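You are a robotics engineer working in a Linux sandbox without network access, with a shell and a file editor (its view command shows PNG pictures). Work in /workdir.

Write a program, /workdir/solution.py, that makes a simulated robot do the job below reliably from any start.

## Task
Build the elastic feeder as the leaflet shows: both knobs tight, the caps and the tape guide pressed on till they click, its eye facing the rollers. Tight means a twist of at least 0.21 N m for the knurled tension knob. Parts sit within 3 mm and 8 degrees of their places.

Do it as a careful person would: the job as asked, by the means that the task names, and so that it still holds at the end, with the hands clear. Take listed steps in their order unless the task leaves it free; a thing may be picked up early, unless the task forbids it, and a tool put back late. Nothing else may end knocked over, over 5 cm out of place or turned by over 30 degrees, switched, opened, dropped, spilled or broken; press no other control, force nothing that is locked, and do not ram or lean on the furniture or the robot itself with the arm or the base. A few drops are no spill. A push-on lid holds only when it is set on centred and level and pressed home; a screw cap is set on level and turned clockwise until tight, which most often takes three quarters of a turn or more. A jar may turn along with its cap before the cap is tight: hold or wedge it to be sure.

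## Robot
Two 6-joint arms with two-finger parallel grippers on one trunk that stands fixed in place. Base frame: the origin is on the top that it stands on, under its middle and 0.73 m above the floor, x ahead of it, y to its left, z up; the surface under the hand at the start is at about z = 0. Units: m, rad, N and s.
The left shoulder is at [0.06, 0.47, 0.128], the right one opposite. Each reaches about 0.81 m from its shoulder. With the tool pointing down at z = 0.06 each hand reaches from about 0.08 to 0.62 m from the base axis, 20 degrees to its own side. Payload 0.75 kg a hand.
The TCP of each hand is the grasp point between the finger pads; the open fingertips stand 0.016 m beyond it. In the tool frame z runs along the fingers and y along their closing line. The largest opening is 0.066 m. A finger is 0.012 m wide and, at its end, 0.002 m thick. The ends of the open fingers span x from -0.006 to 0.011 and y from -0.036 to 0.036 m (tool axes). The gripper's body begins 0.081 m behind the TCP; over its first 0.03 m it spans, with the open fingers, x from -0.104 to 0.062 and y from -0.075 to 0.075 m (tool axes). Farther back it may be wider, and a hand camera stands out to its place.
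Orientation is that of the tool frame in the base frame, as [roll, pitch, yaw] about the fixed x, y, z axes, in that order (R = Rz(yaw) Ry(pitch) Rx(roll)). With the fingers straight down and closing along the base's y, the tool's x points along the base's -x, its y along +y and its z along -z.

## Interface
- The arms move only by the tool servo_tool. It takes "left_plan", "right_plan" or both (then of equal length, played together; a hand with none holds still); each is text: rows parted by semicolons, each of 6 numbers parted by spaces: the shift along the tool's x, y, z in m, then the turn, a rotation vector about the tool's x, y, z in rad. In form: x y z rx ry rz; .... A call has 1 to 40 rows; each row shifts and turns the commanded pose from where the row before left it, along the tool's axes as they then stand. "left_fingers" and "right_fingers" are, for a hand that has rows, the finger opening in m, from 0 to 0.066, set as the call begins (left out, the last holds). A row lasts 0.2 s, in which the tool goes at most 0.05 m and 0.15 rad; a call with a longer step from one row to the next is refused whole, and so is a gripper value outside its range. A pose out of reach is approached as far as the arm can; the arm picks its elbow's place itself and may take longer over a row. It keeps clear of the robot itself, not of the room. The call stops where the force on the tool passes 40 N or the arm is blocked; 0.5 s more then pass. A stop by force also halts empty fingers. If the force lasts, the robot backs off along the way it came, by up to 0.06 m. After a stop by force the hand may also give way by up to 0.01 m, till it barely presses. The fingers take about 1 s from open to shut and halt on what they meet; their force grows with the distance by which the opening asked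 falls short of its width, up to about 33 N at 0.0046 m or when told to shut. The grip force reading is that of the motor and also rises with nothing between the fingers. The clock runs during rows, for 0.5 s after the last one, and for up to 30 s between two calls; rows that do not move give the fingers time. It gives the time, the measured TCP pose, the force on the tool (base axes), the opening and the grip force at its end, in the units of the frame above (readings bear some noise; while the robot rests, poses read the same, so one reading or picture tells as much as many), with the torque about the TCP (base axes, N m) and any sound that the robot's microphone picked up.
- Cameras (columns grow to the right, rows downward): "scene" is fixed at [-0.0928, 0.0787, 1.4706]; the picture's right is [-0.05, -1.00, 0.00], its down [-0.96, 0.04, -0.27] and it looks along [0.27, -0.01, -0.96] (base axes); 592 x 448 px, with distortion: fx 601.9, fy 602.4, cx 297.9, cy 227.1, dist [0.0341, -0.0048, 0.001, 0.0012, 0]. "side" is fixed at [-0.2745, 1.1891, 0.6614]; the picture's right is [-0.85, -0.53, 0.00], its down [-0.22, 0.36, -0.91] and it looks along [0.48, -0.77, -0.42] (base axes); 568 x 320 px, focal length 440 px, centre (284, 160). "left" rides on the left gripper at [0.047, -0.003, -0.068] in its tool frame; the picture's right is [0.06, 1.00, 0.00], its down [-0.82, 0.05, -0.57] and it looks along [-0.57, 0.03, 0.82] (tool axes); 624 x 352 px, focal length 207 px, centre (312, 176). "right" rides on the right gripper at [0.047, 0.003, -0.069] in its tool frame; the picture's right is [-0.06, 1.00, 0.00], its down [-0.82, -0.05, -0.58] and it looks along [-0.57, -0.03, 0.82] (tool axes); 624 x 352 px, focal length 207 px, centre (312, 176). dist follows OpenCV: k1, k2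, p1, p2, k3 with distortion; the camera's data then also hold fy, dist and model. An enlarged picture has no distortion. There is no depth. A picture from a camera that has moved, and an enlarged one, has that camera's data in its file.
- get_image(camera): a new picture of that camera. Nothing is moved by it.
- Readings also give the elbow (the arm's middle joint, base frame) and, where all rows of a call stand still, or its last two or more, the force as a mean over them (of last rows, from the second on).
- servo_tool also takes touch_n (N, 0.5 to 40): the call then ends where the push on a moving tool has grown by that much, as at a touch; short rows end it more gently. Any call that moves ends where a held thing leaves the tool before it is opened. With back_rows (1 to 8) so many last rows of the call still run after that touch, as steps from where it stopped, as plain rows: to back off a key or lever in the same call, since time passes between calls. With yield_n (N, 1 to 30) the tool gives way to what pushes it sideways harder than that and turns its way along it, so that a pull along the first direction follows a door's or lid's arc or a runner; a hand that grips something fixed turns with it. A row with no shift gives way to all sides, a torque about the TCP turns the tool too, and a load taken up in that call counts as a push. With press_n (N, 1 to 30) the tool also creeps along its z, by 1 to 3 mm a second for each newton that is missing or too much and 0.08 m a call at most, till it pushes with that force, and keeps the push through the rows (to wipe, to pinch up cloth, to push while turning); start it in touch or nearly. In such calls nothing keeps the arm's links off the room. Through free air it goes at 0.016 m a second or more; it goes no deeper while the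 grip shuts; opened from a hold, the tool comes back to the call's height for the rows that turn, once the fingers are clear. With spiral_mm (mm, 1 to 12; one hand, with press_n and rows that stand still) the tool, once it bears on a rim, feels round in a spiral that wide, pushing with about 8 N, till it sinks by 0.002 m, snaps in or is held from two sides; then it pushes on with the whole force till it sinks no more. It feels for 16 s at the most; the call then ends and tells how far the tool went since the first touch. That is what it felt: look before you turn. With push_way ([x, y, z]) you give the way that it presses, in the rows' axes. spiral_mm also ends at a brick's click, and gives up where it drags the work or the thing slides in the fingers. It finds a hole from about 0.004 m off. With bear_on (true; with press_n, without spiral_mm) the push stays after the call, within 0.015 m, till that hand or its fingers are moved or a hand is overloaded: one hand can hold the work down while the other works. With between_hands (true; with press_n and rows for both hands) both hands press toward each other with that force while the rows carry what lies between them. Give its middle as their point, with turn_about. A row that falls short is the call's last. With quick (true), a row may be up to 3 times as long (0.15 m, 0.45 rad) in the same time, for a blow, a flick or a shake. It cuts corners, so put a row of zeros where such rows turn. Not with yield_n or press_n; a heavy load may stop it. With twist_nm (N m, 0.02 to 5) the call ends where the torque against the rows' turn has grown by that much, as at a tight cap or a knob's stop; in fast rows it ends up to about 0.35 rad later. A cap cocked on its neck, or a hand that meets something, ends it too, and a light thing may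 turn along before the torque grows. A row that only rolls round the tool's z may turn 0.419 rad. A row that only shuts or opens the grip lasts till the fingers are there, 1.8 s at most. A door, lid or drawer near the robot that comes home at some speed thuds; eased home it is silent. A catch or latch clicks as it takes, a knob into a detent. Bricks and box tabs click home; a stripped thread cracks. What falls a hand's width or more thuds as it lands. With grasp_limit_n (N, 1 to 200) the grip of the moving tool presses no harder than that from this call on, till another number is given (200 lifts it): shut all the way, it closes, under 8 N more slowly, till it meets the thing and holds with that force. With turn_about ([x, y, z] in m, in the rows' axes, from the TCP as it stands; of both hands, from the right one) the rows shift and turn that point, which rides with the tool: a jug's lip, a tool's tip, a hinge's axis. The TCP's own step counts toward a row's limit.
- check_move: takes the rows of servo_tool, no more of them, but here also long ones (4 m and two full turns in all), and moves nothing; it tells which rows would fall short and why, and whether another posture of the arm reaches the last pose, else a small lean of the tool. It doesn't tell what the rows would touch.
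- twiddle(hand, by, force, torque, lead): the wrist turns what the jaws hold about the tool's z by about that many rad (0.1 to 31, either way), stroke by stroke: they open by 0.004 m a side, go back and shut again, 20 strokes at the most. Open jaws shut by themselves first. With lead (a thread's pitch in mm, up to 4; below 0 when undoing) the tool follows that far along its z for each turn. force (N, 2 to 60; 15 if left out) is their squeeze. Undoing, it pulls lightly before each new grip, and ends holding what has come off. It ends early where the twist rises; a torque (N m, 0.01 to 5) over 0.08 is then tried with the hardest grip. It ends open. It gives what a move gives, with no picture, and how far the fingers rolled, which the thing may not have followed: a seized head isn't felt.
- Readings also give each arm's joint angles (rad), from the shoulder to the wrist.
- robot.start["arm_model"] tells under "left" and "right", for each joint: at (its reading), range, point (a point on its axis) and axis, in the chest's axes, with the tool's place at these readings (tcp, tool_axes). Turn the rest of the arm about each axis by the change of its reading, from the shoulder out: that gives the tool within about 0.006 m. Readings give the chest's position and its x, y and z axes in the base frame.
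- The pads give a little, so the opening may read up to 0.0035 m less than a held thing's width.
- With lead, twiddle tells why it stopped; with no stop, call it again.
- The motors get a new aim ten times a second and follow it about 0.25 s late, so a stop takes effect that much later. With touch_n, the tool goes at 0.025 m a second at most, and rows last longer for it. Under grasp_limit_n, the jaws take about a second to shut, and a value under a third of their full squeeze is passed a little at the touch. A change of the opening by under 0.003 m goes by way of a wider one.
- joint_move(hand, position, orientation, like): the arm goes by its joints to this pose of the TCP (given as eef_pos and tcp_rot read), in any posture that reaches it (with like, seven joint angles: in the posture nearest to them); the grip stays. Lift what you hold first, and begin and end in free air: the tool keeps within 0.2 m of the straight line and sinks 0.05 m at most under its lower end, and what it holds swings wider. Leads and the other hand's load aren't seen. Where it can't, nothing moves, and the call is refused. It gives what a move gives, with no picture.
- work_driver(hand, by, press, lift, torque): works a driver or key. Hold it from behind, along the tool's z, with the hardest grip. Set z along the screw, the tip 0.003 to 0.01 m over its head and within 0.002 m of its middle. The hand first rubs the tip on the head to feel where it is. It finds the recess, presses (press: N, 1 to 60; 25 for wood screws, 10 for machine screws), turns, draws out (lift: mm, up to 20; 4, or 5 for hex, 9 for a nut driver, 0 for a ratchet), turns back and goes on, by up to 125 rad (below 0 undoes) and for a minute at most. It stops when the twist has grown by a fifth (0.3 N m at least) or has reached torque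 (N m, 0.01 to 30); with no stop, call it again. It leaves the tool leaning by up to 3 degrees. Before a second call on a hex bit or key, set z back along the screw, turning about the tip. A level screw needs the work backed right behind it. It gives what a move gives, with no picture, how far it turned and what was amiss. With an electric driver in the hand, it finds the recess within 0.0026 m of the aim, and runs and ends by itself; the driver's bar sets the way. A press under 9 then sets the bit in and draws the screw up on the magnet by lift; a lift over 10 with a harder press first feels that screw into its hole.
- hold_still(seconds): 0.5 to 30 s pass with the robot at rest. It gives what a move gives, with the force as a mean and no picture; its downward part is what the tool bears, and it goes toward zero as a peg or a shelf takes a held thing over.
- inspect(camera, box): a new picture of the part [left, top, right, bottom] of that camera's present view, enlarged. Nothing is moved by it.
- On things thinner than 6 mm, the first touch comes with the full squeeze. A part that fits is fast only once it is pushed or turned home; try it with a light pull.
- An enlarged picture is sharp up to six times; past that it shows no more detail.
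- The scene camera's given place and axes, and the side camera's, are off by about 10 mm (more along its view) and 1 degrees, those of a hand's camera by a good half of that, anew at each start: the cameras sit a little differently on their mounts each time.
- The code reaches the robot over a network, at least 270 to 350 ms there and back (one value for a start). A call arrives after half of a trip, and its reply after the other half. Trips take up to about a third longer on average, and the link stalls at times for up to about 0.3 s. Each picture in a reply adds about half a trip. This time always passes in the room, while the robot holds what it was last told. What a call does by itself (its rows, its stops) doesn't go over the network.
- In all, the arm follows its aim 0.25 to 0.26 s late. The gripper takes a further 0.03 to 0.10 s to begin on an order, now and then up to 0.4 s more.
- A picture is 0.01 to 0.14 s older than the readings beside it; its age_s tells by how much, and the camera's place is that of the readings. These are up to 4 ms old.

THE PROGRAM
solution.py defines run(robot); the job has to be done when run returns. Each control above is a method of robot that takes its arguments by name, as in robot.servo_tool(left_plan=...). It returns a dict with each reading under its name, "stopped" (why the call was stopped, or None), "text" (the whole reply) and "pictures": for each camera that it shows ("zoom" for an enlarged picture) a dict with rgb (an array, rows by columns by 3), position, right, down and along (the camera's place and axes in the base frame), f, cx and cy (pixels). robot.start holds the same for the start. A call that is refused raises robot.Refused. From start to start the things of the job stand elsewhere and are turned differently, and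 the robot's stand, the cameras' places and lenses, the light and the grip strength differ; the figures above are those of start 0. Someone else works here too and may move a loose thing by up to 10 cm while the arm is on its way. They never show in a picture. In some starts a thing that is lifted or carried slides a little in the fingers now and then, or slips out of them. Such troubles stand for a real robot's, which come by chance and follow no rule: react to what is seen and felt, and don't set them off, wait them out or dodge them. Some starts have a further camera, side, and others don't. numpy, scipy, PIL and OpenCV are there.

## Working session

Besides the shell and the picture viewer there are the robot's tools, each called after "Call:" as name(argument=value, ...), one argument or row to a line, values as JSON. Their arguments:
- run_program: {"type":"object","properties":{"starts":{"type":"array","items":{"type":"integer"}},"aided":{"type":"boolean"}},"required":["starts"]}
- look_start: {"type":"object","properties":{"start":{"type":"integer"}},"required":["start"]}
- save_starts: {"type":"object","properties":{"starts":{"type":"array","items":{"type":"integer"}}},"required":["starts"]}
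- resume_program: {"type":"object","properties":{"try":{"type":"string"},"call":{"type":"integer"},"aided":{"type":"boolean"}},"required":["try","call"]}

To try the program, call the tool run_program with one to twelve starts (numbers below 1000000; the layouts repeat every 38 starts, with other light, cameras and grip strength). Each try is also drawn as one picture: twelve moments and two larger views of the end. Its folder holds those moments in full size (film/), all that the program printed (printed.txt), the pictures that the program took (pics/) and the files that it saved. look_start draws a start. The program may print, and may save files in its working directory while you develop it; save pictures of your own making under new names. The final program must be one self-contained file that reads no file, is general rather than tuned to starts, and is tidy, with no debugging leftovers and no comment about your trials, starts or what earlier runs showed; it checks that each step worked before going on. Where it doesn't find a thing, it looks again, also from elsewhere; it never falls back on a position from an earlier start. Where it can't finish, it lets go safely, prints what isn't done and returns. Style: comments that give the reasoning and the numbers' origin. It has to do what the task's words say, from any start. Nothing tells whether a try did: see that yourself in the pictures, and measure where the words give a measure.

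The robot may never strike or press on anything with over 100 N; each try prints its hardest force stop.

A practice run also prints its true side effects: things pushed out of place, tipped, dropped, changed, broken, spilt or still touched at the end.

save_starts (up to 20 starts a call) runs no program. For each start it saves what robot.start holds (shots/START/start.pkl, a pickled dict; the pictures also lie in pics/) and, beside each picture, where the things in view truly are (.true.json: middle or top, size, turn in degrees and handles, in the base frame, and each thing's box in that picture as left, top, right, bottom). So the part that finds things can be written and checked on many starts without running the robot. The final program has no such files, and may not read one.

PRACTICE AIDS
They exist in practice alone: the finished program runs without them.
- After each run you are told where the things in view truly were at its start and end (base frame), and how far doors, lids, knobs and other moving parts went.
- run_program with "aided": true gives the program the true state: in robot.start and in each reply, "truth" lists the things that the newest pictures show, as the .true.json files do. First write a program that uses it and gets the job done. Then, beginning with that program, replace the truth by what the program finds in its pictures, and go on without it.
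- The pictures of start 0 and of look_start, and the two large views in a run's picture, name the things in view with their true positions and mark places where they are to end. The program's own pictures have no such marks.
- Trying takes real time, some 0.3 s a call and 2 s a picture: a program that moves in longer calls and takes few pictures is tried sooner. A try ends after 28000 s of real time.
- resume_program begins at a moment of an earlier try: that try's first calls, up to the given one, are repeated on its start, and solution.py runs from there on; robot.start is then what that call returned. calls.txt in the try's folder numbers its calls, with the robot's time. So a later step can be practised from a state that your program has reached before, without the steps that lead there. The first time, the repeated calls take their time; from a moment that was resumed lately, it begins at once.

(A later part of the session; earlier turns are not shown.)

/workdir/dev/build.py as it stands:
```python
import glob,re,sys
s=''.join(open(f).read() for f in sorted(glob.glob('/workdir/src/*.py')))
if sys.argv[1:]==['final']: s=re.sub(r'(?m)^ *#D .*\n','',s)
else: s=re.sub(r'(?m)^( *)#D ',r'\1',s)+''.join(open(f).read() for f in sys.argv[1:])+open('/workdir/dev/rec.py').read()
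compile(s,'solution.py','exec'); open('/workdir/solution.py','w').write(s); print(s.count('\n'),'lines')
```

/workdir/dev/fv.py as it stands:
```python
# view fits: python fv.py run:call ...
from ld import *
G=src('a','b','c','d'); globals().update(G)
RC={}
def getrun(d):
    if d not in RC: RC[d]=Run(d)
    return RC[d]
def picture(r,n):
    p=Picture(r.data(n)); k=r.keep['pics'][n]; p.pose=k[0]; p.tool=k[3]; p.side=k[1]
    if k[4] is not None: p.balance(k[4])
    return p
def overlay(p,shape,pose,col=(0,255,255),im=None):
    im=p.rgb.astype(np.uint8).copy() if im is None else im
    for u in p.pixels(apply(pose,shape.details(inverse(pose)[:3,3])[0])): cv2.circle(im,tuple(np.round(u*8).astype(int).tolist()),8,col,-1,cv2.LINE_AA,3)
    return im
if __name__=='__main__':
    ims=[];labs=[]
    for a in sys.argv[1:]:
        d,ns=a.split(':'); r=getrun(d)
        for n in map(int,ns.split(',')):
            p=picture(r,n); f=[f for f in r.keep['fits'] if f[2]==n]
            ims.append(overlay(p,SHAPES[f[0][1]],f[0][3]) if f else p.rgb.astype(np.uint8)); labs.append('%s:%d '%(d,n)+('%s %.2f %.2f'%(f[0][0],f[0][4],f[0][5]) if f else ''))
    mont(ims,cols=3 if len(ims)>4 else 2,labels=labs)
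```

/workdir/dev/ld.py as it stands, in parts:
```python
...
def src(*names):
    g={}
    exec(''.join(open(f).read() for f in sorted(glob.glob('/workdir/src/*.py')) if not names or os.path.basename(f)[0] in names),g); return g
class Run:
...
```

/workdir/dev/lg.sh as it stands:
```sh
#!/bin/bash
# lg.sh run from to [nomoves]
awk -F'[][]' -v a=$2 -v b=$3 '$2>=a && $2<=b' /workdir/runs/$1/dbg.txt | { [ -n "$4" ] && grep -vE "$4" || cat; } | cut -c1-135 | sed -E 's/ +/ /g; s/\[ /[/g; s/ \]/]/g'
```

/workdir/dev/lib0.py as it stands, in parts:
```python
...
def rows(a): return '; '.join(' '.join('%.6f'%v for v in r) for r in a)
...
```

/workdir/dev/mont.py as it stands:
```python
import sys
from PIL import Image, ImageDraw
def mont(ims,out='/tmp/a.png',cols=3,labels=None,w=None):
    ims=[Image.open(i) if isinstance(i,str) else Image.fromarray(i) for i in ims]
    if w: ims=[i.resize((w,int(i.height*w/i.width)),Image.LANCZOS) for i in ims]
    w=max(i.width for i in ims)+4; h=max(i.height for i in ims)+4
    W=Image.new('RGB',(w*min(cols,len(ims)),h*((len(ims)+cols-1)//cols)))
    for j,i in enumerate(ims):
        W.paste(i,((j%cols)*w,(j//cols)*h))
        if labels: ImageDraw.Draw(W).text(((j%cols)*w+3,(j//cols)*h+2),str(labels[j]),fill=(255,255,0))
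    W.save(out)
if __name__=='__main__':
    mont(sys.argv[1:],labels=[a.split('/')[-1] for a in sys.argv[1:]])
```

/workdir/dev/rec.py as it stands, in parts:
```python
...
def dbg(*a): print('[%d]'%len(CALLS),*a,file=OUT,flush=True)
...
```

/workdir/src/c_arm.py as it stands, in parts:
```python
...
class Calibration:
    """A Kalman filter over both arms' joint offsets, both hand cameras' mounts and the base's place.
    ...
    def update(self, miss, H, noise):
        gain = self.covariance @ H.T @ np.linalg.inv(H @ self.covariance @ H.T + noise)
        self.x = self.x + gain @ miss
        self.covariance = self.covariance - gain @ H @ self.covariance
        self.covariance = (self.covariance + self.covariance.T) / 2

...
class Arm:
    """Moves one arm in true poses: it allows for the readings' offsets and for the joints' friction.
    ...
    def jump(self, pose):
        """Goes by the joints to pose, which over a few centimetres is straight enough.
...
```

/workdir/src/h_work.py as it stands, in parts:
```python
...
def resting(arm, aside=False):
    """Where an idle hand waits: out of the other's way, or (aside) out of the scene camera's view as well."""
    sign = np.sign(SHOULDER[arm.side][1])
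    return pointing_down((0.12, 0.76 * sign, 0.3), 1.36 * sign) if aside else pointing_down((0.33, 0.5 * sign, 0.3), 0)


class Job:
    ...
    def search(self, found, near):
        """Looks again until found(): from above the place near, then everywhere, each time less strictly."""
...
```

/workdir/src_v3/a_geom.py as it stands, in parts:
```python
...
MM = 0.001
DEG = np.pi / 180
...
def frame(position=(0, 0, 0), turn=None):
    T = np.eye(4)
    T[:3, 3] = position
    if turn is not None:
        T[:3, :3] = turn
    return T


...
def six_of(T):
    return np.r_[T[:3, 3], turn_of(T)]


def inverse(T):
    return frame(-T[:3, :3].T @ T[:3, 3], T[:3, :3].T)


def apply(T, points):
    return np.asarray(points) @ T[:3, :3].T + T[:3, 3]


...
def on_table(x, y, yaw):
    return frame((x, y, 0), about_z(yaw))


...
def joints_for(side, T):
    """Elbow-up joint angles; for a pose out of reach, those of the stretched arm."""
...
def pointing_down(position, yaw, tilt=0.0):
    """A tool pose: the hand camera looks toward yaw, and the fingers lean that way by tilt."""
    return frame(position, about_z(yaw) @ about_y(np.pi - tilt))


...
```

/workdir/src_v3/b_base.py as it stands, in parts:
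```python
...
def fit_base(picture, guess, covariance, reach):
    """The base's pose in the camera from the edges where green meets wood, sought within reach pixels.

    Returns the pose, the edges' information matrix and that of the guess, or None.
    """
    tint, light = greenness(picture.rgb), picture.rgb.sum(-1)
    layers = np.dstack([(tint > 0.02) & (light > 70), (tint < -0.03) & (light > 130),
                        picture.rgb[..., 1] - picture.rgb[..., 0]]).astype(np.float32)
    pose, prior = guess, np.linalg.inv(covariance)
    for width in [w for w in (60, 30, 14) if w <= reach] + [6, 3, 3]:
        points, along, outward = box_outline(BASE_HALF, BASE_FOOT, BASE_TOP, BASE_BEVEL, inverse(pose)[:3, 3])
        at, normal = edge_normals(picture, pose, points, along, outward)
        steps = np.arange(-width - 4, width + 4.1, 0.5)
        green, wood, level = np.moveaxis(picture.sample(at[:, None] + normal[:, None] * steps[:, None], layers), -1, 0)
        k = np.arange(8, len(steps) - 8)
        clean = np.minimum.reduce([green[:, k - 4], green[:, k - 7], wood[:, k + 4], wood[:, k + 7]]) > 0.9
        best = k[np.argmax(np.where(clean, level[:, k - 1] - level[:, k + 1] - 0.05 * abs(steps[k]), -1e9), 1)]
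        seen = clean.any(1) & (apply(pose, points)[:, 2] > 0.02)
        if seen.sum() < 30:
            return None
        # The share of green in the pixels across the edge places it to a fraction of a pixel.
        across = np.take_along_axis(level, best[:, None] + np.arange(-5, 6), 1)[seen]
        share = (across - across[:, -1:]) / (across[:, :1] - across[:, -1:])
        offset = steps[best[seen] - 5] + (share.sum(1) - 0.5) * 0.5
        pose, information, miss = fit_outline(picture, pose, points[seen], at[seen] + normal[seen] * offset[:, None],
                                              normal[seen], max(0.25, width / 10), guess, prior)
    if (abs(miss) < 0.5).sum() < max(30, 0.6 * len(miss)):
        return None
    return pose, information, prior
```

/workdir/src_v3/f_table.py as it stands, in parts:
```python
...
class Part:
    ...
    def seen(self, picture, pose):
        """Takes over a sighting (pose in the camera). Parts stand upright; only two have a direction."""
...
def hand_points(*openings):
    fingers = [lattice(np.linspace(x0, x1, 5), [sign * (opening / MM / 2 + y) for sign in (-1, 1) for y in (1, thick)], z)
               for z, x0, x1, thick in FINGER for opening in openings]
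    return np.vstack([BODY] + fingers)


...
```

```bash
cd /workdir/dev && cat > d31.py <<'E'
from ld import *
G=src('a','b','c'); globals().update(G)
r=Run(sys.argv[1]); a,b=map(int,sys.argv[2:4])
for m in r.keep['moves']:
    n,s,aim,q,trim,d=m
    if a<=n<=b:
        c=r.calls[n-1]; cmd=''
        if c[0]=='joint_move':
            T=frame(c[1]['position'],Rotation.from_euler('xyz',c[1]['orientation']).as_matrix()); cmd=((q-joints_for(s,T))*1e3).round()
        print(n,c[0][:5],aim.round(2),'q-aim',((q-aim)*1e3).round(),'q-cmd',cmd,d.astype(int))
E
python d31.py 020_start5 338 349; ./lg.sh 020_start5 330 560 '^\[[0-9]+\] +\. |base (right|left)|load ' | head -60
```

```text
338 servo [ 1.13 -0.16  2.54  0.3   0.59 -0.85] q-aim [ -8.   3.   1.   5.  -3. -16.] q-cmd  [ 1  1  1  1 -1 -1]
340 servo [ 1.09  0.89  0.67  0.07  1.35 -0.17] q-aim [ -0. -21.  10.  -2.  -1.  -3.] q-cmd  [-1 -1  1  1 -1 -1]
341 joint [ 1.1   0.89  0.71  0.07  1.31 -0.16] q-aim [ -3. -21.   6.  -0.  -0. -10.] q-cmd [ -3.  38. -15.   1.  17.  -7.] [ 1 -1  1 -1 -1  1]
344 joint [ 1.08  0.9   0.7   0.08  1.32 -0.21] q-aim [ -1.  -9.  42.  -2. -38.  -1.] q-cmd [ 4.  7. -5. -5.  8.  5.] [-1  1 -1  1  1 -1]
345 joint [ 1.1   0.9   0.74  0.08  1.28 -0.2 ] q-aim [ -9. -12.  37.  -3. -32.  -6.] q-cmd [-10.  -0. -15.  -3.  15.  -9.] [ 1  1  1 -1 -1  1]
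348 servo [ 1.1   0.98  0.36  0.08  1.72 -0.18] q-aim [ -1. -44. 102.  -4. -71.   1.] q-cmd  [ 1 -1 -1 -1  1  1]
349 servo [ 1.1   0.98  0.36  0.08  1.72 -0.18] q-aim [ -1. -47. 108.  -5. -73.   1.] q-cmd  [ 1 -1 -1 -1  1  1]
[330] measure guide [0.3 0.5] yaw 22 z -0.4 0.59
[333] measure guide [-0.1 0.2] yaw 22 z -0.1 0.57
[336] measure guide [-0. 0.1] yaw 21 z -0.3 0.59
[343] offset [1.45 1.21] miss 1.89 over entry 26.0 [1. -0.1 -1.6]
[347] SETBACK the base isn't where it was
[366] base_in [0.21 0.1075 2.9845] -0.30298844
[381] == the guide on the end pin right cost 4.3 direct [0.262 -0.239] tilt 0.24
[387] measure guide [0.9 0.4] yaw 119 z 0.0 0.55
[390] measure guide [0.1 -0.1] yaw 120 z -0.1 0.58
[393] measure guide [-0.2 -0.] yaw 120 z -0.0 0.57
[396] measure guide [-0.2 0.3] yaw 118 z 0.1 0.56
[403] SETBACK the base isn't where it was
[422] base_in [0.21 0.1075 2.9845] -0.30451047
[437] == the guide on the end pin left cost 3.8 direct [0.101 -0.15] tilt 0.36
[441] measure guide [-1.6 -2.6] yaw 121 z -0.7 0.5
[444] measure guide [-0.3 -0.4] yaw 120 z -2.0 0.53
[451] offset [-1.43 0.92] miss 1.70 over entry 19.3 [-0. 0.3 -0.8]
[455] offset [-0.1 -0.15] miss 0.18 over entry 5.5 [-0. 0.1 -0.7]
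[456] entered guide 0.9 BLOCKED
[458] SETBACK the base isn't where it was
[473] base_in [0.21 0.1075 2.9845] -0.30151898
[488] == the guide on the end pin left cost 2.6 direct [0.221 0.21] tilt 0.12
[492] measure guide [0.9 -0.8] yaw 57 z -0.1 0.54
[495] measure guide [0.4 0.4] yaw 58 z 0.2 0.57
[498] measure guide [0.1 0.4] yaw 58 z 0.2 0.56
[501] measure guide [0. -0.1] yaw 58 z 0.1 0.54
[508] offset [-0.71 -0.23] miss 0.74 over entry 14.4 [0.3 0.1 2.4]
[512] offset [0.06 0.12] miss 0.13 over entry 5.4 [0. 0.1 0.9]
[513] entered guide -6.1 
[515] pressed guide height -0.8 ['snap']
[519] on pin guide [-0. -0.1 -0.1] yaw -1.5 0.59
[520] DONE the guide on the end pin
[520] == the pad on the outer spindle left cost 0.5 direct [0.456 0.235] tilt 0.00
[524] measure pad [0.1 0.7] yaw 0 z 1.6 0.74
[527] measure pad [0.1 0.6] yaw 0 z 1.4 0.67
[534] offset [0.68 -2.34] miss 2.43 over entry 19.0 [-0.6 -0.1 -0.1]
[538] offset [-0.09 -0.77] miss 0.78 over entry 5.1 [-0.6 -0. 0.2]
[542] offset [0.42 0.25] miss 0.49 over entry 5.9 [-0.6 -0.1 -0.3]
[543] entered pad -2.2 
[545] offset [0.34 0.04] miss 0.34 over entry -6.9 [-0.8 -0. -0.5]
[552] pressed pad height -1.2 []
[556] on pin pad [0. 0.1 -0.4] yaw 0.0 0.63
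[557] DONE the pad on the outer spindle
[557] == the pad on the inner spindle left cost 1.6 direct [0.216 0.388] tilt 0.00
```

```bash
cd /workdir/dev && python fv.py 020_start5:343,347,403,458,508,512
```

```text
(no output)
```

View /tmp/a.png

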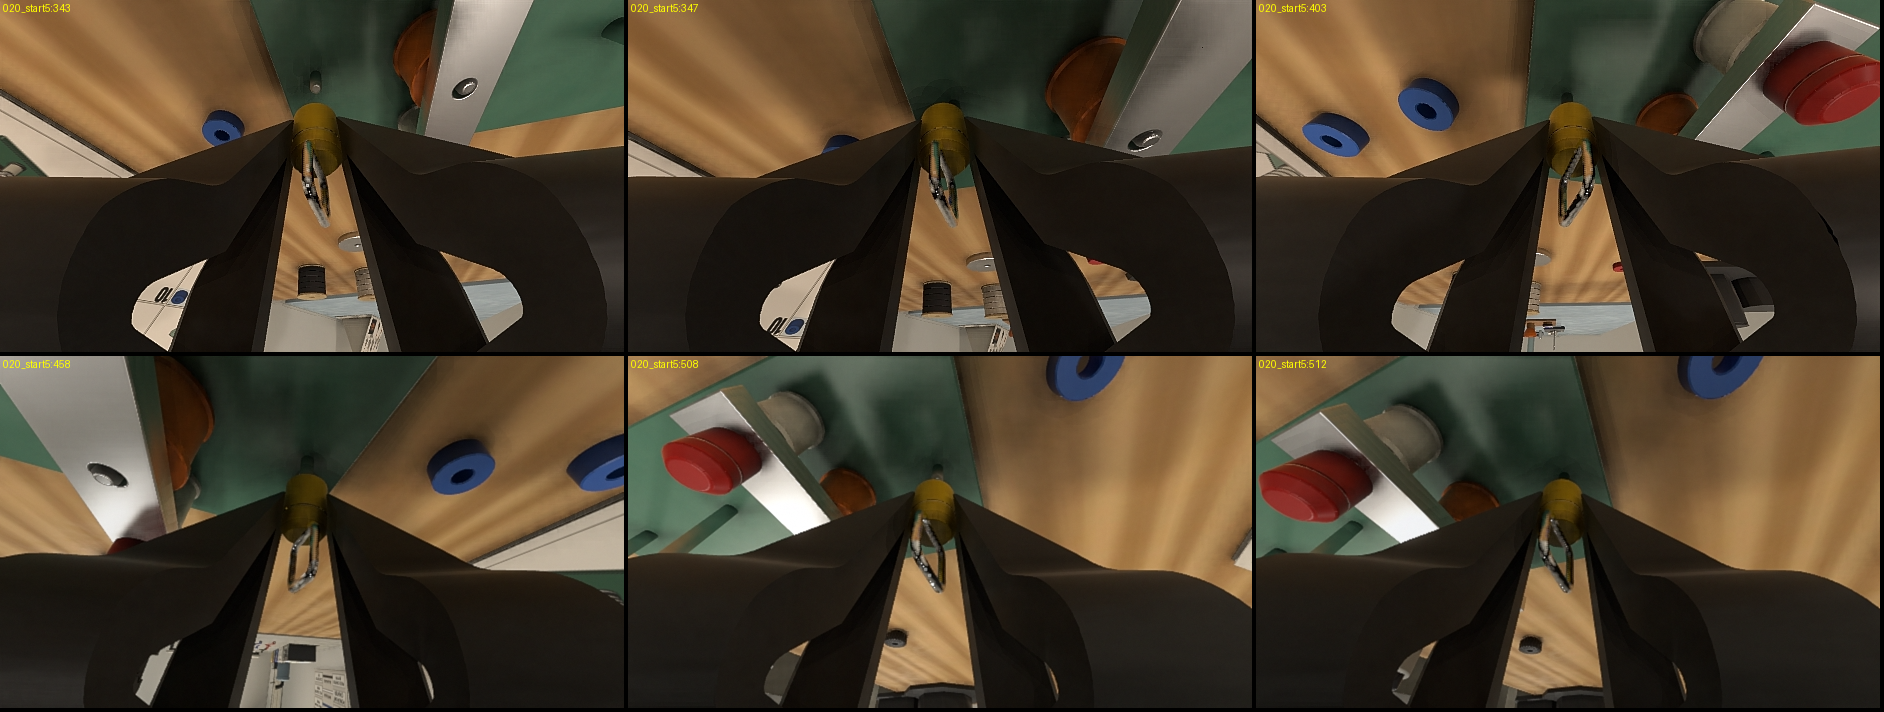

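```bash
cd /workdir/dev && sed -n 66,140p ../src/b_base.py 2>/dev/null | head -5; grep -n "def expect_base" -A42 ../src/c_arm.py | head -60; cat d22.py | head -30
```

```text
45:    def expect_base(self, side, q):
46-        """The base's pose in this camera, its slope against the state, and the covariance from play."""
47-        def pose(x, play=0):
48-            return inverse(self.camera(side, q + play, x)) @ on_table(*x[24:])
49-
50-        guess = pose(self.x)
51-        H = slope(lambda x: six_of(inverse(guess) @ pose(x)), self.x)
52-        G = H[:, self.START[side]:][:, :6] * PLAY
53-        return guess, H, G @ G.T + np.diag([0.1 * MM] * 3 + [0.02 * DEG] * 3) ** 2
54-
55-    def update(self, miss, H, noise):
56-        gain = self.covariance @ H.T @ np.linalg.inv(H @ self.covariance @ H.T + noise)
57-        self.x = self.x + gain @ miss
58-        self.covariance = self.covariance - gain @ H @ self.covariance
59-        self.covariance = (self.covariance + self.covariance.T) / 2
60-
61-    def see_base(self, side, q, picture, reach):
62-        """Learns from a picture of the base; returns where this camera sees it, or None."""
63-        guess, H, play = self.expect_base(side, q)
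64-        expected = H @ self.covariance @ H.T + play
65-        fit = fit_base(picture, guess, expected + np.diag([2 * MM, 2 * MM, 0, 0, 0, 0.5 * DEG]) ** 2, reach)
66-        if fit is None:
67-            return None
68-        pose, information, prior = fit
69-        # The fit leans on the guess; taking that pull out again leaves what the picture alone says.
70-        alone = np.linalg.inv(information + prior * 1e-3)
71-        step = six_of(inverse(guess) @ pose)
72-        miss = step + alone @ prior @ step
73-        surprise = miss @ np.linalg.solve(expected + alone, miss)
74-        if surprise > 25:
75-            # Far more than chance gives for six numbers: the base, which is loose, has moved.
76-            self.loosen_base(5 * MM)
77-        self.update(miss, H, alone + play)
78-        #D dbg('base', side, 'surprise %.1f' % surprise, (self.x[24:] * [1e3, 1e3, 1 / DEG]).round(1), (six_of(inverse(self.base) @ picture.pose @ pose) / np.repeat([MM, DEG], 3)).round(1))
79-        return pose
80-
81-
82-# ---------------------------------------------------------------- moving an arm
83-
84-def friction_lag(q, direction):
85-    """How far each joint's reading stays from its command after a move in the given directions (+1, -1).
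86-
87-    The shoulder's and elbow's friction grows with the weight that they hold up, and they sag.
from ld import *
from fv import getrun,picture
G=src('a','b','c','d','e','f'); globals().update(G)
def base_seen(r,n):
    w=picture(r,n); x=[s for s in r.keep['steps'] if s[0]>=n] 
    cal=(x[0][2] if x else r.keep['cal'][0]); guess=inverse(w.pose)@on_table(*cal[24:])
    fit=fit_base(w,guess,np.diag([2*MM,2*MM,1*MM,.3*DEG,.3*DEG,.5*DEG])**2,14)
    return w.pose@fit[0]
if __name__=='__main__':
  ims=[];labs=[]
  for a in sys.argv[1:]:
    d,ns=a.split(':'); r=getrun(d)
    for n in map(int,ns.split(',')):
        z=picture(r,n); B=base_seen(r,n+1); im=cv2.resize(z.rgb.astype(np.uint8),None,fx=2,fy=2,interpolation=cv2.INTER_CUBIC)
        for s in STEPS:
            T=B@s.at(0); eye=inverse(T)@z.pose[:,3]
            rad=3*MM if s.seat[0,3]>0 else 4*MM
            for sg in (-1,1):
                side=about_z(heading(eye)+sg*np.pi/2)[:,0]*rad
                for h in np.arange(13*MM,s.entry,3*MM):
                    u=(z.project(apply(T,side+UP*h))+.5)*2-.5
                    if abs(u).max()<3000: cv2.circle(im,tuple(np.round(u*8).astype(int).tolist()),8,(0,255,255),-1,cv2.LINE_AA,3)
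        ims.append(im[:352,300:924]);labs.append(a)
  mont(ims,cols=3,labels=labs)
```

```bash
cd /workdir/dev && cat > d32.py <<'E'
from ld import *
from fv import getrun,picture
s=''.join(open(f).read() for f in sorted(glob.glob('/workdir/src/[abcdef]*.py')))
s=s.replace("if seen.sum() < 30:","print(seen.sum(),end=' ')\n        if seen.sum() < 8:").replace("if (abs(miss) < 0.5).sum() < max(30, 0.6 * len(miss)):","print('in',(abs(miss)<.5).sum(),end=' ')\n    if 0:")
exec(s)
r=getrun('020_start5')
for n in (343,347,403,451,455,458,508,512):
    w=picture(r,n); cal=[s for s in r.keep['steps'] if s[0]>=n][0][2]; guess=inverse(w.pose)@on_table(*cal[24:])
    fit=fit_base(w,guess,np.diag([2*MM,2*MM,1*MM,.3*DEG,.3*DEG,.5*DEG])**2,14)
    print(n,None if fit is None else (six_of(inverse(guess)@fit[0])/np.repeat([MM,DEG],3)).round(1))
E
python d32.py
```

```text
56 56 56 56 in 56 343 [-0.7  0.  -0.  -0.   0.   0. ]
17 17 14 14 in 13 347 [-0.7 -0.2 -0.1 -0.   0.  -0. ]
23 23 22 23 in 22 403 [-0.9 -0.5 -0.1 -0.  -0.   0.1]
54 54 54 54 in 54 451 [ 0.6 -1.8  0.6 -0.   0.   0.1]
41 41 41 41 in 41 455 [ 0.8 -1.4  0.6 -0.1 -0.   0.1]
27 28 28 29 in 29 458 [ 0.7 -1.2  0.6 -0.   0.1 -0. ]
75 75 74 74 in 73 508 [ 0.1 -0.3  1.2 -0.1 -0.1 -0. ]
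71 70 70 70 in 70 512 [ 0.5 -0.   0.9 -0.1 -0.1  0. ]
```

```bash
cd /workdir/dev && ./lg.sh 020_start5 262 296 'base (left|right)|load '; echo; ./lg.sh 020_start5 826 846; echo; ./lg.sh 020_start18 520 560 'base (left|right)|load '
```

```text
[262] . r 0 [266. 56. 84.] err [-1.4 -0.1 0.9] F [3. 7. 1.] w 14.5 t [-1. 1. -1. 3.] 
[264] offset [-0.85 0.12] miss 0.86 over entry 3.8 [0.1 0.1 -0.2]
[265] . r 0 [272. 54. 97.] err [-0.6 -0. 1.2] F [-1. -0. -2.] w 14.5 t [-1. 0. -2. -1.] 
[266] . r 0 [266. 55. 83.] err [-0.8 -0.3 -0.8] F [4. 6. 0.] w 14.5 t [-1. 0. -2. -1.] 
[268] offset [-0.01 0.24] miss 0.25 over entry 3.6 [0.2 0.2 0.2]
[269] . r 0 [267. 55. 73.] err [-0.2 -0.4 1.4] F [3. 5. 1.] w 14.5 t [-1. 0. -1. -1.] 
[269] entered cap -4.6 
[270] . r 2 [267. 55. 73.] err [-0.5 -0.7 4.1] F [-1. -1. -1.] w 14.5 t [-1. 0. -1. -1.] 
[271] . r 6 [266. 55. 73.] err [-0.8 -1.2 3.8] F [2. 4. 4.] w 14.5 t [-1. 0. -1. -1.] 
[272] . r 6 [267. 55. 72.] err [-0.6 -0.7 2.8] F [1. 2. 4.] w 14.4 t [-1. 0. -1. -1.] snap
[272] pressed cap height 2.8 ['snap']
[273] . r 2 [266. 55. 75.] err [-0.8 -0.9 3.6] F [-0. -0. -2.] w 14.4 t [-1. 0. -1. -1.] pop
[274] . r 5 [266. 55. 77.] err [-1. -0.4 4.9] F [-0. -1. -1.] w 24.0 t [-1. 0. -1. -1.] 
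[276] on pin cap [0.1 -0.2 1.7] yaw 0.0 0.77
[277] . r 2 [266. 56. 96.] err [-1. 0.2 -2.8] F [-3. -8. -1.] w 24.0 t [-1. 0. -1. -1.] 
[277] SETBACK the cap on the front pin hasn't clicked
[278] . r 5 [258. 36. 130.] err [-0.8 1.2 2.1] F [2. 6. 0.] w 24.0 t [-1. 0. -1. -1.] 
[279] . r 36 [329. -506. 309.] err [-0.3 -0.5 -3.4] F [-2. 0. -2.] w 24.0 t [-1. 0. -1. -1.] 
[280] . r 0 [329. -499. 300.] err [-1.4 0.5 0.5] F [3. -1. 2.] w 24.0 t [-1. 0. -1. -1.] 
[281] . l 27 [261. 55. 117.] err [0.8 2.9 -0.6] F [-0. 1. -2.] w 23.8 t [-0. 1. -2. 2.] 
[282] . l 0 [267. 55. 105.] err [1. 0.3 -0.4] F [-0. -1. 1.] w 23.8 t [-0. 1. -2. 2.] 
[284] on pin cap [0.2 -0. 1.9] yaw 0.0 0.81
[285] . l 0 [260. 53. 103.] err [0.6 0.2 -2.3] F [-0. -0. 1.] w 23.8 t [-1. 0. -2. -3.] 
[286] . l 0 [264. 56. 93.] err [-0.6 0.5 0.2] F [-0. -1. 1.] w 23.8 t [-1. 0. -2. -3.] 
[288] . l 0 [265. 56. 73.] err [0.3 0.8 -0.9] F [0. -2. 1.] w 23.8 t [-1. 0. -2. -3.] 
[289] . l 5 [265. 57. 71.] err [0. 1.4 -2.9] F [0. -1. 2.] w 14.5 t [-1. 0. -2. -3.] 
[290] . l 3 [265. 57. 70.] err [0.2 -0.2 0.7] F [-1. 1. 14.] w 14.4 t [-1. 0. -2. -3.] snap
[290] pressed cap height 0.7 ['snap']
[291] . l 2 [265. 57. 70.] err [0.2 -0. -0.2] F [-0. -1. 12.] w 14.4 t [-1. 0. -2. -3.] 
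[292] . l 5 [262. 55. 70.] err [-2.3 -1.4 -0.3] F [-2. -1. 8.] w 23.7 t [-1. 0. -2. -3.] 
[294] on pin cap [0.2 -0.3 -0.] yaw -0.0 0.8
[295] . l 2 [264. 58. 94.] err [-0.2 0.9 -2.7] F [-1. 1. -2.] w 24.3 t [-1. 0. -2. -3.] 
[295] DONE the cap on the front pin
[295] == the cap on the back pin left cost 2.5 direct [0.368 -0.022] tilt 0.12
[296] . l 11 [363. -26. 94.] err [-0.1 -0. -3.8] F [-4. 7. -1.] w 32.0 t [-1. 0. -2. -3.] 

[826] measure knob [0.2 -0.1] yaw 0 z -0.4 0.58
[827] . l 0 [162. -104. 16.] err [0.7 1.1 -3.1] F [-1. 0. 15.] w 45.6 t [-2. 0. -8. 0.] 
[828] . l 2 [161. -101. 33.] err [0.2 3.6 -9.6] F [-1. 0. -2.] w 45.4 t [-2. 0. -8. 0.] 
[829] . l 0 [156. -104. 43.] err [1.3 2.3 -5.4] F [0. 1. -1.] w 45.4 t [-2. 0. -8. 0.] 
[830] . l 0 [161. -104. 37.] err [-0.1 0.8 0.8] F [0. -6. 0.] w 45.4 t [-2. 0. -8. 0.] 
[831] measure knob [0. -0.2] yaw 0 z -0.3 0.57
[832] . l 0 [162. -104. 15.] err [0.9 1.4 -3.6] F [0. -1. 16.] w 45.6 t [-2. 0. -8. 0.] 
[833] . l 2 [161. -103. 34.] err [-0.3 1.8 -8.6] F [-0. 1. -2.] w 45.9 t [-2. 0. -8. 0.] 
[834] . l 5 [161. -104. 38.] err [0.5 1.1 -4.5] F [-0. 1. -2.] w 0.0 t [-2. 0. -8. 0.] 
[835] . l 5 [162. -104. 42.] err [1.1 1. -1.1] F [-0. 1. -1.] w 46.4 t [-2. 0. -8. 0.] 
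[835] SETBACK the fingers missed the knob
[836] . l 9 [156. -66. 116.] err [1.6 0.3 -5.4] F [1. -8. 2.] w 46.4 t [-2. 0. -8. 0.] 
[836] == the knob on the outer spindle left cost 1.6 direct [0.161 -0.105] tilt 0.00
[837] . l 18 [152. -85. 46.] err [0.7 0.5 -9.5] F [1. 1. -0.] w 46.4 t [-2. 0. -8. 0.] 
[838] . l 0 [161. -103. 76.] err [0.4 2.4 -7.6] F [2. -8. 2.] w 46.4 t [-2. 0. -8. 0.] 
[840] measure knob [0.1 -0.3] yaw 0 z -0.5 0.6
[841] . l 0 [154. -107. 53.] err [0.2 -0.2 4.8] F [2. -6. 0.] w 46.4 t [-0. -0. -2. -8.] 
[842] . l 0 [160. -106. 42.] err [0.3 -0.4 5.] F [2. -7. 0.] w 46.4 t [-0. -0. -2. -8.] 
[843] measure knob [0.6 0.6] yaw 0 z -0.9 0.55
[844] . l 0 [155. -105. 42.] err [0.6 1.3 -6.] F [1. -4. -1.] w 46.4 t [-1. -0. -6. 0.] 
[845] . l 0 [160. -105. 37.] err [-0.3 0.3 1.3] F [-0. 1. -2.] w 46.4 t [-1. -0. -6. 0.] 
[846] measure knob [-0.2 0.3] yaw 0 z -1.0 0.57

[520] offset [0.12 -1.26] miss 1.26 over entry 17.5 [-0.4 -0.1 -0.1]
[521] . l 0 [450. 93. 161.] err [0.2 1.3 1.2] F [0. 0. -2.] w 53.3 t [-0. 1. 1. -2.] 
[522] . l 0 [454. 96. 148.] err [0.3 0.5 0.8] F [5. -6. 2.] w 53.3 t [-0. 1. 1. -2.] 
[524] offset [-0.92 0.35] miss 0.99 over entry 5.6 [-0.3 0.1 0.2]
[525] . l 0 [450. 92. 158.] err [0.9 0.8 -1.4] F [-5. 4. -2.] w 53.3 t [-0. 0. 0. 1.] 
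[526] . l 0 [454. 96. 146.] err [0. 0.3 -1.4] F [5. -6. 2.] w 53.3 t [-0. 0. 0. 1.] 
[528] offset [0.3 0.35] miss 0.46 over entry 5.2 [-0.2 0.2 -0.2]
[529] . l 0 [453. 96. 138.] err [-0.4 0.3 1.8] F [5. -6. 1.] w 53.3 t [-0. 0. 2. 1.] 
[529] entered spool -4.1 
[531] offset [-0.14 -0.22] miss 0.26 over entry -4.1 [-0.1 0.1 -0.2]
[532] . l 5 [453. 96. 127.] err [-0.3 0.3 4.7] F [3. -4. 4.] w 53.3 t [-0. 0. 2. 1.] 
[533] . l 5 [453. 96. 127.] err [-0.7 0.6 18.7] F [-0. -0. 10.] w 53.3 t [-0. 0. 2. 1.] 
[533] pressed spool height 59.8 []
[534] . l 2 [452. 97. 140.] err [-1. 1. 13.3] F [-3. 4. -2.] w 53.3 t [-0. 0. 2. 1.] 
[535] . l 5 [452. 97. 141.] err [-0.9 1.1 13.4] F [-1. 0. -1.] w 62.8 t [-0. 0. 2. 1.] 
[537] on pin spool [-0.7 -0.7 60.] yaw -0.0 0.85
[538] . l 7 [438. 111. 170.] err [-0.4 0.3 4.6] F [4. -4. 1.] w 62.8 t [-0. 0. 2. 1.] 
[538] SETBACK the black spool on the outer spindle isn't down
[539] . l 31 [442. 92. 186.] err [-0.7 0.3 0.3] F [-4. 4. -2.] w 62.8 t [-0. 0. 2. 1.] 
[540] . l 0 [450. 93. 185.] err [0. 0. 1.] F [5. -6. 2.] w 62.8 t [-0. 0. 2. 1.] 
[542] on pin spool [-1.1 0. 2.6] yaw -0.0 0.71
[543] . l 0 [447. 91. 119.] err [0.3 0.1 1.] F [6. -5. 1.] w 62.8 t [0. -0. 1. -1.] 
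[544] . l 0 [450. 95. 109.] err [-0.6 -0.5 2.8] F [5. -4. 1.] w 62.8 t [0. -0. 1. -1.] 
[546] . l 0 [451. 95. 70.] err [0.4 -0. -0.7] F [1. -0. 1.] w 62.8 t [0. -0. -1. -1.] 
[547] . l 5 [450. 94. 69.] err [-0.3 -0.6 -1.7] F [1. -1. 9.] w 54.3 t [0. -0. -1. -1.] 
[548] . l 3 [450. 94. 68.] err [0.2 1.1 2.1] F [1. 1. 14.] w 54.3 t [0. -0. -1. -1.] 
[549] . l 6 [450. 94. 68.] err [0.3 1.1 2.3] F [0. 1. 16.] w 54.3 t [0. -0. -1. -1.] 
[549] pressed spool height 2.3 []
[550] . l 2 [450. 94. 69.] err [0.4 0.9 0.3] F [-2. 4. 4.] w 54.3 t [0. -0. -1. -1.] 
[551] . l 5 [450. 94. 66.] err [0.1 0.5 -2.2] F [0. 0. 1.] w 63.2 t [0. -0. -1. -1.] 
[553] on pin spool [-1.6 0.6 0.3] yaw 0.0 0.72
[554] . l 6 [450. 93. 150.] err [0.4 -0.1 -3.5] F [-5. 4. -2.] w 63.2 t [0. -0. -1. -1.] 
[554] DONE the black spool on the outer spindle
[554] == the white spool on the inner spindle left cost 1.7 direct [0.136 0.019] tilt 0.24
[555] . l 18 [130. 18. 115.] err [0.8 1. -0.8] F [1. -1. -2.] w 65.8 t [0. -0. -1. -1.] 
[556] . l 0 [135. 18. 105.] err [-0.5 -0.2 0.6] F [0. -0. 1.] w 65.8 t [0. -0. -1. -1.] 
[558] measure spool [-0.1 0.3] yaw 0 z 1.8 0.57
[559] . l 0 [126. 20. 88.] err [0.4 -0.6 -0.7] F [2. -0. 2.] w 65.8 t [0. 0. -2. -7.] 
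[560] . l 0 [132. 21. 76.] err [-0.3 -0.7 -0.7] F [-0. -1. 1.] w 65.8 t [0. 0. -2. -7.] 
```

```bash
cd /workdir/dev && python d31.py 020_start5 258 275; python d31.py 020_start18 525 535;  python d31.py 020_start5 820 846
```

```text
258 joint [1.17 0.84 0.73 0.05 1.58 1.65] q-aim [  1.  -5.  15.   4. -11.  -5.] q-cmd [-4. 52. -3.  3.  4. -9.] [ 1 -1  1  1 -1  1]
261 joint [1.16 0.85 0.68 0.05 1.62 1.64] q-aim [  1. -11.  21.   4. -14.  -1.] q-cmd [ 2. 49. 14.  2. -4. -1.] [-1 -1 -1  1  1 -1]
262 joint [1.17 0.85 0.73 0.05 1.58 1.65] q-aim [ 1. -8. 12.  4. -7.  4.] q-cmd [-3. 51. -6.  2.  6. -3.] [ 1 -1  1  1 -1  1]
265 joint [1.16 0.85 0.69 0.05 1.62 1.64] q-aim [  0. -11.  17.   2. -13.  -1.] q-cmd [ 2. 48. 10.  0. -2.  4.] [-1 -1 -1  1  1 -1]
266 joint [1.17 0.84 0.73 0.05 1.58 1.65] q-aim [  0.  -9.  21.   3. -15.  -5.] q-cmd [-3. 48.  3.  1. -1. -8.] [ 1 -1  1  1 -1  1]
269 joint [1.17 0.84 0.77 0.05 1.53 1.65] q-aim [ -0. -13.  19.   1. -15.   1.] q-cmd [-3. 44.  5.  3. -4. -2.] [ 1 -1  1 -1 -1  1]
270 servo [1.17 0.84 0.78 0.05 1.52 1.65] q-aim [  1. -17.  18.  -3. -10.   1.] q-cmd  [ 1 -1  1 -1 -1  1]
271 servo [1.17 0.84 0.78 0.05 1.52 1.65] q-aim [  2. -17.  19.  -3.  -8.   1.] q-cmd  [ 1 -1  1 -1 -1  1]
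272 servo [1.17 0.84 0.78 0.05 1.52 1.65] q-aim [  2. -16.  21.  -3. -13.   1.] q-cmd  [ 1 -1  1 -1 -1  1]
273 servo [1.17 0.84 0.77 0.05 1.53 1.65] q-aim [  2. -14.  15.  -3.  -6.   1.] q-cmd  [ 1 -1  1 -1 -1  1]
274 servo [1.17 0.84 0.77 0.05 1.53 1.65] q-aim [  3. -17.  15.  -3.  -8.   1.] q-cmd  [ 1 -1  1 -1 -1  1]
525 joint [-0.74  0.76  0.61 -0.08  1.8  -1.13] q-aim [  2.  -5.  13.   1. -11.   2.] q-cmd [  4.   2.  24.  -1. -13.   5.] [-1  1 -1  1  1 -1]
526 joint [-0.73  0.75  0.68 -0.08  1.75 -1.11] q-aim [  0.  11. -15.   1.  14.   2.] q-cmd [ -2.  63. -17.  -1.  16.  -2.] [ 1 -1  1  1 -1  1]
529 joint [-0.73  0.74  0.74 -0.08  1.69 -1.11] q-aim [  0.   4. -14.  -0.  15.   4.] q-cmd [ -2.  56. -10.  -2.  12.  -1.] [ 1 -1  1  1 -1  1]
532 servo [-0.73  0.73  0.8  -0.08  1.64 -1.11] q-aim [ -0.  -2. -12.   1.  14.   3.] q-cmd  [ 1 -1  1  1 -1  1]
533 servo [-0.73  0.73  0.85 -0.08  1.6  -1.11] q-aim [ -0. -24. -19.   1.  24.   6.] q-cmd  [ 1 -1  1  1 -1  1]
534 servo [-0.73  0.73  0.78 -0.08  1.66 -1.11] q-aim [ -1. -27.   5.   2.   1.   5.] q-cmd  [ 1 -1  1  1 -1  1]
535 servo [-0.73  0.73  0.78 -0.08  1.66 -1.11] q-aim [ -0. -28.   5.   2.   2.   7.] q-cmd  [ 1 -1  1  1 -1  1]
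820 joint [-1.37  0.98  0.62 -0.07  1.53  0.03] q-aim [ -1. -23.  38.   4. -27.   2.] q-cmd [ -4.  44. -11.   2.  10.  -6.] [ 1 -1  1  1 -1  1]
822 joint [-1.37  0.99  0.67 -0.07  1.47  0.03] q-aim [  1. -14.  38.   3. -29.   5.] q-cmd [-2. -2. -3.  1.  7. -2.] [ 1  1  1  1 -1  1]
823 servo [-1.37  0.98  0.6  -0.07  1.55  0.03] q-aim [  1. -16.  64.   0. -47.   5.] q-cmd  [ 1 -1 -1  1  1  1]
824 joint [-1.38  0.98  0.58 -0.07  1.57  0.02] q-aim [  2. -17.  65.   0. -47.   3.] q-cmd [ 4. 55. 14. -1. -4.  3.] [-1 -1 -1  1  1 -1]
825 joint [-1.37  0.98  0.62 -0.07  1.53  0.03] q-aim [ -1. -18.  39.   2. -29.   1.] q-cmd [ -4.  49. -15.   0.  13.  -7.] [ 1 -1  1  1 -1  1]
827 joint [-1.37  0.99  0.67 -0.07  1.47  0.03] q-aim [  0. -10.  30.   4. -23.   4.] q-cmd [ -3.   2. -10.   2.  11.  -3.] [ 1  1  1  1 -1  1]
828 servo [-1.37  0.99  0.6  -0.07  1.55  0.03] q-aim [  1. -27.  84.   2. -58.   4.] q-cmd  [ 1 -1 -1  1  1  1]
829 joint [-1.38  0.99  0.58 -0.07  1.57  0.02] q-aim [  2. -30.  75.   2. -53.   3.] q-cmd [  4.  42.  28.  -0. -13.   2.] [-1 -1 -1  1  1 -1]
830 joint [-1.37  0.99  0.62 -0.07  1.53  0.03] q-aim [ -1. -29.  53.   4. -39.   1.] q-cmd [-4. 38.  2.  2.  1. -6.] [ 1 -1  1  1 -1  1]
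832 joint [-1.37  0.99  0.66 -0.07  1.47  0.03] q-aim [  1.  -8.  27.   4. -20.   3.] q-cmd [ -2.   4. -13.   2.  16.  -4.] [ 1  1  1  1 -1  1]
833 servo [-1.37  0.99  0.6  -0.07  1.55  0.03] q-aim [ -1. -16.  59.   2. -45.   7.] q-cmd  [ 1 -1 -1  1  1  1]
834 servo [-1.37  0.99  0.6  -0.07  1.55  0.03] q-aim [  1. -18.  50.   0. -38.   8.] q-cmd  [ 1 -1 -1  1  1  1]
835 servo [-1.37  0.99  0.6  -0.07  1.55  0.03] q-aim [  1. -18.  39.   4. -28.   7.] q-cmd  [ 1 -1 -1  1  1  1]
836 servo [-1.37  0.98  0.36 -0.07  1.94  0.03] q-aim [  2. -47. 109.   2. -71.   6.] q-cmd  [ 1 -1 -1  1  1  1]
837 servo [-1.38  1.09  0.36 -0.07  1.83 -0.51] q-aim [  1. -40. 111.   2. -77.   3.] q-cmd  [-1  1 -1  1  1 -1]
838 joint [-1.37  1.03  0.37 -0.07  1.73 -0.5 ] q-aim [  0. -53. 129.   3. -77.   9.] q-cmd [-3. 48.  9.  0. -2. -1.] [ 1 -1  1  1 -1  1]
841 joint [-1.39  0.99  0.56 -0.07  1.57 -0.51] q-aim [ -1. -11.   6.   2.  -2.  -9.] q-cmd [ 2. 47. -9.  0. 11.  2.] [-1 -1  1  1 -1 -1]
842 joint [-1.37  0.99  0.6  -0.07  1.53 -0.5 ] q-aim [ -1.  -9.  -0.   3.   2. -10.] q-cmd [ -2.  48. -13.   1.  14.  -6.] [ 1 -1  1  1 -1  1]
844 joint [-1.38  0.99  0.57 -0.07  1.57 -0.51] q-aim [ -0.  -7.  34.   5. -24.  -2.] q-cmd [ 3. 60. -1.  3.  7. -0.] [-1 -1 -1  1  1 -1]
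845 joint [-1.37  0.99  0.61 -0.07  1.53 -0.5 ] q-aim [ -1. -18.  31.   3. -22.   1.] q-cmd [-3. 45. -8.  1.  9. -5.] [ 1 -1  1  1 -1  1]
```

```bash
cd /workdir/dev && cat > e11.py <<'E'

def run(robot):
    cal=Calibration(); arm=Arm(robot,'left',cal); other=Arm(robot,'right',cal); other.jump(resting(other)); arm.jump(resting(arm))
    R=[]; KEEP['R']=R
    def at(r,a,z,yaw,tilt): return pointing_down((0.06+r*np.cos(a),0.47+r*np.sin(a),z),a+yaw,tilt)
    a=0.2; arm.jump(at(0.3,a,0.2,0,0))
    rs=np.arange(0.22,0.085,-0.005); first=True
    for z in (0.02,0.04,0.08,0.12,0.17):
      for tilt in (-0.48,-0.24,0,0.36):
        for yaw in (0,0.5,1.0,1.57,2.1,2.6):
            cur=arm.command; rows=[]
            for T in [at(0.3,a,0.2,yaw/2,0),at(0.28,a,z+0.02,yaw,tilt)]+[at(r,a,z,yaw,tilt) for r in rs]:
                rows.append(six_of(inverse(cur)@T)); cur=T
            rep=robot.check_move(left_plan="; ".join(" ".join("%.6f"%v for v in row) for row in rows))
            R.append((z,tilt,yaw,rep['text'])); dbg(z,tilt,yaw,rep['text'][:400].replace('\n',' | '))
E
cd .. && python dev/build.py dev/e11.py
```

```text
2094 lines
```

Call:
run_program(
  starts=[0],
  aided=true,
)

```text
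start 0: the program ran to its end; ended at 46 s after 125 calls; force stops 0; side effects: none; picture: runs/021_start0/film.png
truly, at the start (base frame, m): feeder base middle [0.325, 0.04, 0.052], turned -90.0 degrees; brake pad middle [0.458, -0.072, 0.004], turned 61.0 degrees; spool plate middle [0.439, 0.291, 0.005], turned 11.0 degrees; black elastic spool middle [0.28, 0.525, 0.026], turned -174.0 degrees; spool collar middle [0.484, 0.085, 0.006], turned -25.0 degrees; brake pad middle [0.339, 0.405, 0.004], turned 49.0 degrees; spool plate middle [0.599, 0.422, 0.005], turned -106.0 degrees; white elastic spool middle [0.631, 0.327, 0.026], turned -9.0 degrees; spool collar middle [0.329, 0.237, 0.006], turned -53.0 degrees; small roller middle [0.217, -0.057, 0.015], turned -146.0 degrees; large roller middle [0.464, -0.245, 0.015], turned -86.0 degrees; small roller middle [0.377, -0.317, 0.015], turned -4.0 degrees; roller bridge middle [0.208, -0.329, 0.005], turned 16.0 degrees; knurled tension knob middle [0.255, -0.227, 0.008], turned -74.0 degrees; knurled tension knob middle [0.309, -0.137, 0.008], turned -93.0 degrees; pin cap middle [0.418, -0.178, 0.009], turned 156.0 degrees
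truly, at the end (base frame, m): feeder base middle [0.325, 0.04, 0.052], turned -90.0 degrees; brake pad middle [0.458, -0.072, 0.004], turned 61.0 degrees; spool plate middle [0.439, 0.291, 0.005], turned 11.0 degrees; black elastic spool middle [0.28, 0.525, 0.026], turned -174.0 degrees; spool collar middle [0.484, 0.085, 0.006], turned -25.0 degrees; brake pad middle [0.339, 0.405, 0.004], turned 49.0 degrees; spool plate middle [0.599, 0.422, 0.005], turned -106.0 degrees; white elastic spool middle [0.631, 0.327, 0.026], turned -9.0 degrees; spool collar middle [0.329, 0.237, 0.006], turned -53.0 degrees; small roller middle [0.217, -0.057, 0.015], turned -146.0 degrees; large roller middle [0.464, -0.245, 0.015], turned -86.0 degrees; small roller middle [0.377, -0.317, 0.015], turned -4.0 degrees; roller bridge middle [0.208, -0.329, 0.005], turned 16.0 degrees; knurled tension knob middle [0.255, -0.227, 0.008], turned -74.0 degrees; knurled tension knob middle [0.309, -0.137, 0.008], turned -93.0 degrees; pin cap middle [0.418, -0.178, 0.009], turned 156.0 degrees
```

```bash
cd /workdir && head -c 2500 runs/021_start0/dbg.txt
```

```text
[1] mount left [ 47.4   -2.17 -68.53] [ 47.5   -2.07 -68.53]
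[2] mount right [ 46.92   2.44 -67.8 ] [ 46.92   2.54 -67.9 ]
[3]   . r 0 [ 330. -499.  302.] err [0.1 0.5 1.9] F [ 3. -0.  2.] w 66.0 t [0. 0. 0. 0.]  
[4]   . l 0 [329. 500. 301.] err [-0.5  0.1  1.2] F [3. 0. 3.] w 66.1 t [0. 0. 0. 0.]  
[5]   . l 0 [353. 529. 203.] err [-0.7 -0.7  3.3] F [ 0. -0.  2.] w 66.1 t [0. 0. 0. 0.]  
[6] 0.02 -0.48 0 left hand would fall short: row 24, 25, 26, 27, 28, 29 (row 24: the arm would meet the robot's body; short by 0.006 m and 0.0 rad; no clear posture reaches the last pose from here)
[7] 0.02 -0.48 0.5 left hand would fall short: row 20, 21, 22, 23, 24, 25, 26, 27, 28, 29 (row 20: the arm would meet the robot's body; short by 0.007 m and 0.0 rad; no clear posture reaches the last pose from here)
[8] 0.02 -0.48 1.0 left hand would fall short: row 15, 16, 17, 18, 19, 20, 21, 22, 23, 24, 25, 26, 27, 28, 29 (row 15: the arm would meet the robot's body; short by 0.006 m and 0.0 rad; no clear posture reaches the last pose from here)
[9] 0.02 -0.48 1.57 left hand would fall short: row 11, 12, 13, 14, 15, 16, 17, 18, 19, 20, 21, 22, 23, 24, 25, 26, 27, 28, 29 (row 11: the arm would meet the robot's body; short by 0.006 m and 0.0 rad; no clear posture reaches the last pose from here)
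[10] 0.02 -0.48 2.1 left hand would fall short: row 7, 8, 9, 10, 11, 12, 13, 14, 15, 16, 17, 18, 19, 20, 21, 22, 23, 24, 25, 26, 27, 28, 29 (row 7: the arm would meet the robot's body; short by 0.006 m and 0.0 rad; no clear posture reaches the last pose from here)
[11] 0.02 -0.48 2.6 left hand would fall short: row 3, 4, 5, 6, 7, 8, 9, 10, 11, 12, 13, 14, 15, 16, 17, 18, 19, 20, 21, 22, 23, 24, 25, 26, 27, 28, 29 (row 3: the arm would meet the robot's body; short by 0.025 m and 0.0 rad; no clear posture reaches the last pose from here)
[12] 0.02 -0.24 0 left hand would fall short: row 23, 24, 25, 26, 27, 28, 29 (row 23: the arm would meet the robot's body; short by 0.008 m and 0.0 rad; no clear posture reaches the last pose from here)
[13] 0.02 -0.24 0.5 left hand would fall short: row 18, 19, 20, 21, 22, 23, 24, 25, 26, 27, 28, 29 (row 18: the arm would meet the robot's body; short by 0.007 m and 0.0 rad; no clear posture reaches the last pose from here)
[14] 0.02 -0.24 1.0 left hand would fall short: row 13, 14, 15, 16, 17, 18, 19, 20, 21, 22, 23, 24, 25, 26, 27, 28, 29 (row 13: the arm would meet the robot's body; short by 0.004 m and 0.0 rad; no clear posture reaches the last pose 
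```

```bash
cd /workdir/dev && cat > d33.py <<'E'
from ld import *
import re
G=src('a','f'); 
G=src('a','b','c','d','e','f'); globals().update(G)
r=Run('021_start0'); rs=np.arange(0.22,0.085,-0.005); D={}
for z,tilt,yaw,t in r.keep['R']:
    m=re.search(r'\(row (\d+): (.*?); short by ([\d.]+)',t)
    lim=rs[max(0,int(m[1])-3)]+float(m[3]) if m else 0
    D[z,tilt,yaw]=lim,(m[2][:22] if m else '')
pts=hand_points(0.066)
for z in (0.02,0.04,0.08,0.12,0.17):
    for tilt in (-0.48,-0.24,0,0.36):
        o=[]
        for yaw in (0,0.5,1.0,1.57,2.1,2.6):
            lim,why=D[z,tilt,yaw]
            P=apply(pointing_down((lim,0,z),yaw,tilt),pts); rr=np.hypot(P[:,0],P[:,1]); low=P[:,2]<0.2
            i=np.argmin(np.where(low,rr,9))
            o.append('%3d%s(%3d,%3d)'%(lim*1e3,' ' if 'body' in why else '*',rr[i]*1e3,P[i,2]*1e3))
        print(z,'%5.2f'%tilt,'  '.join(o))
print(set(w for _,w in D.values()))
E
python d33.py
```

```text
Traceback (most recent call last):
  File "/workdir/dev/d33.py", line 3, in <module>
    G=src('a','f');
  File "/workdir/dev/ld.py", line 11, in src
    exec(''.join(open(f).read() for f in sorted(glob.glob('/workdir/src/*.py')) if not names or os.path.basename(f)[0] in names),g); return g
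    ~~~~^^^^^^^^^^^^^^^^^^^^^^^^^^^^^^^^^^^^^^^^^^^^^^^^^^^^^^^^^^^^^^^^^^^^^^^^^^^^^^^^^^^^^^^^^^^^^^^^^^^^^^^^^^^^^^^^^^^^^^^^^^^
  File "<string>", line 376, in <module>
NameError: name 'SHAPES' is not defined
```

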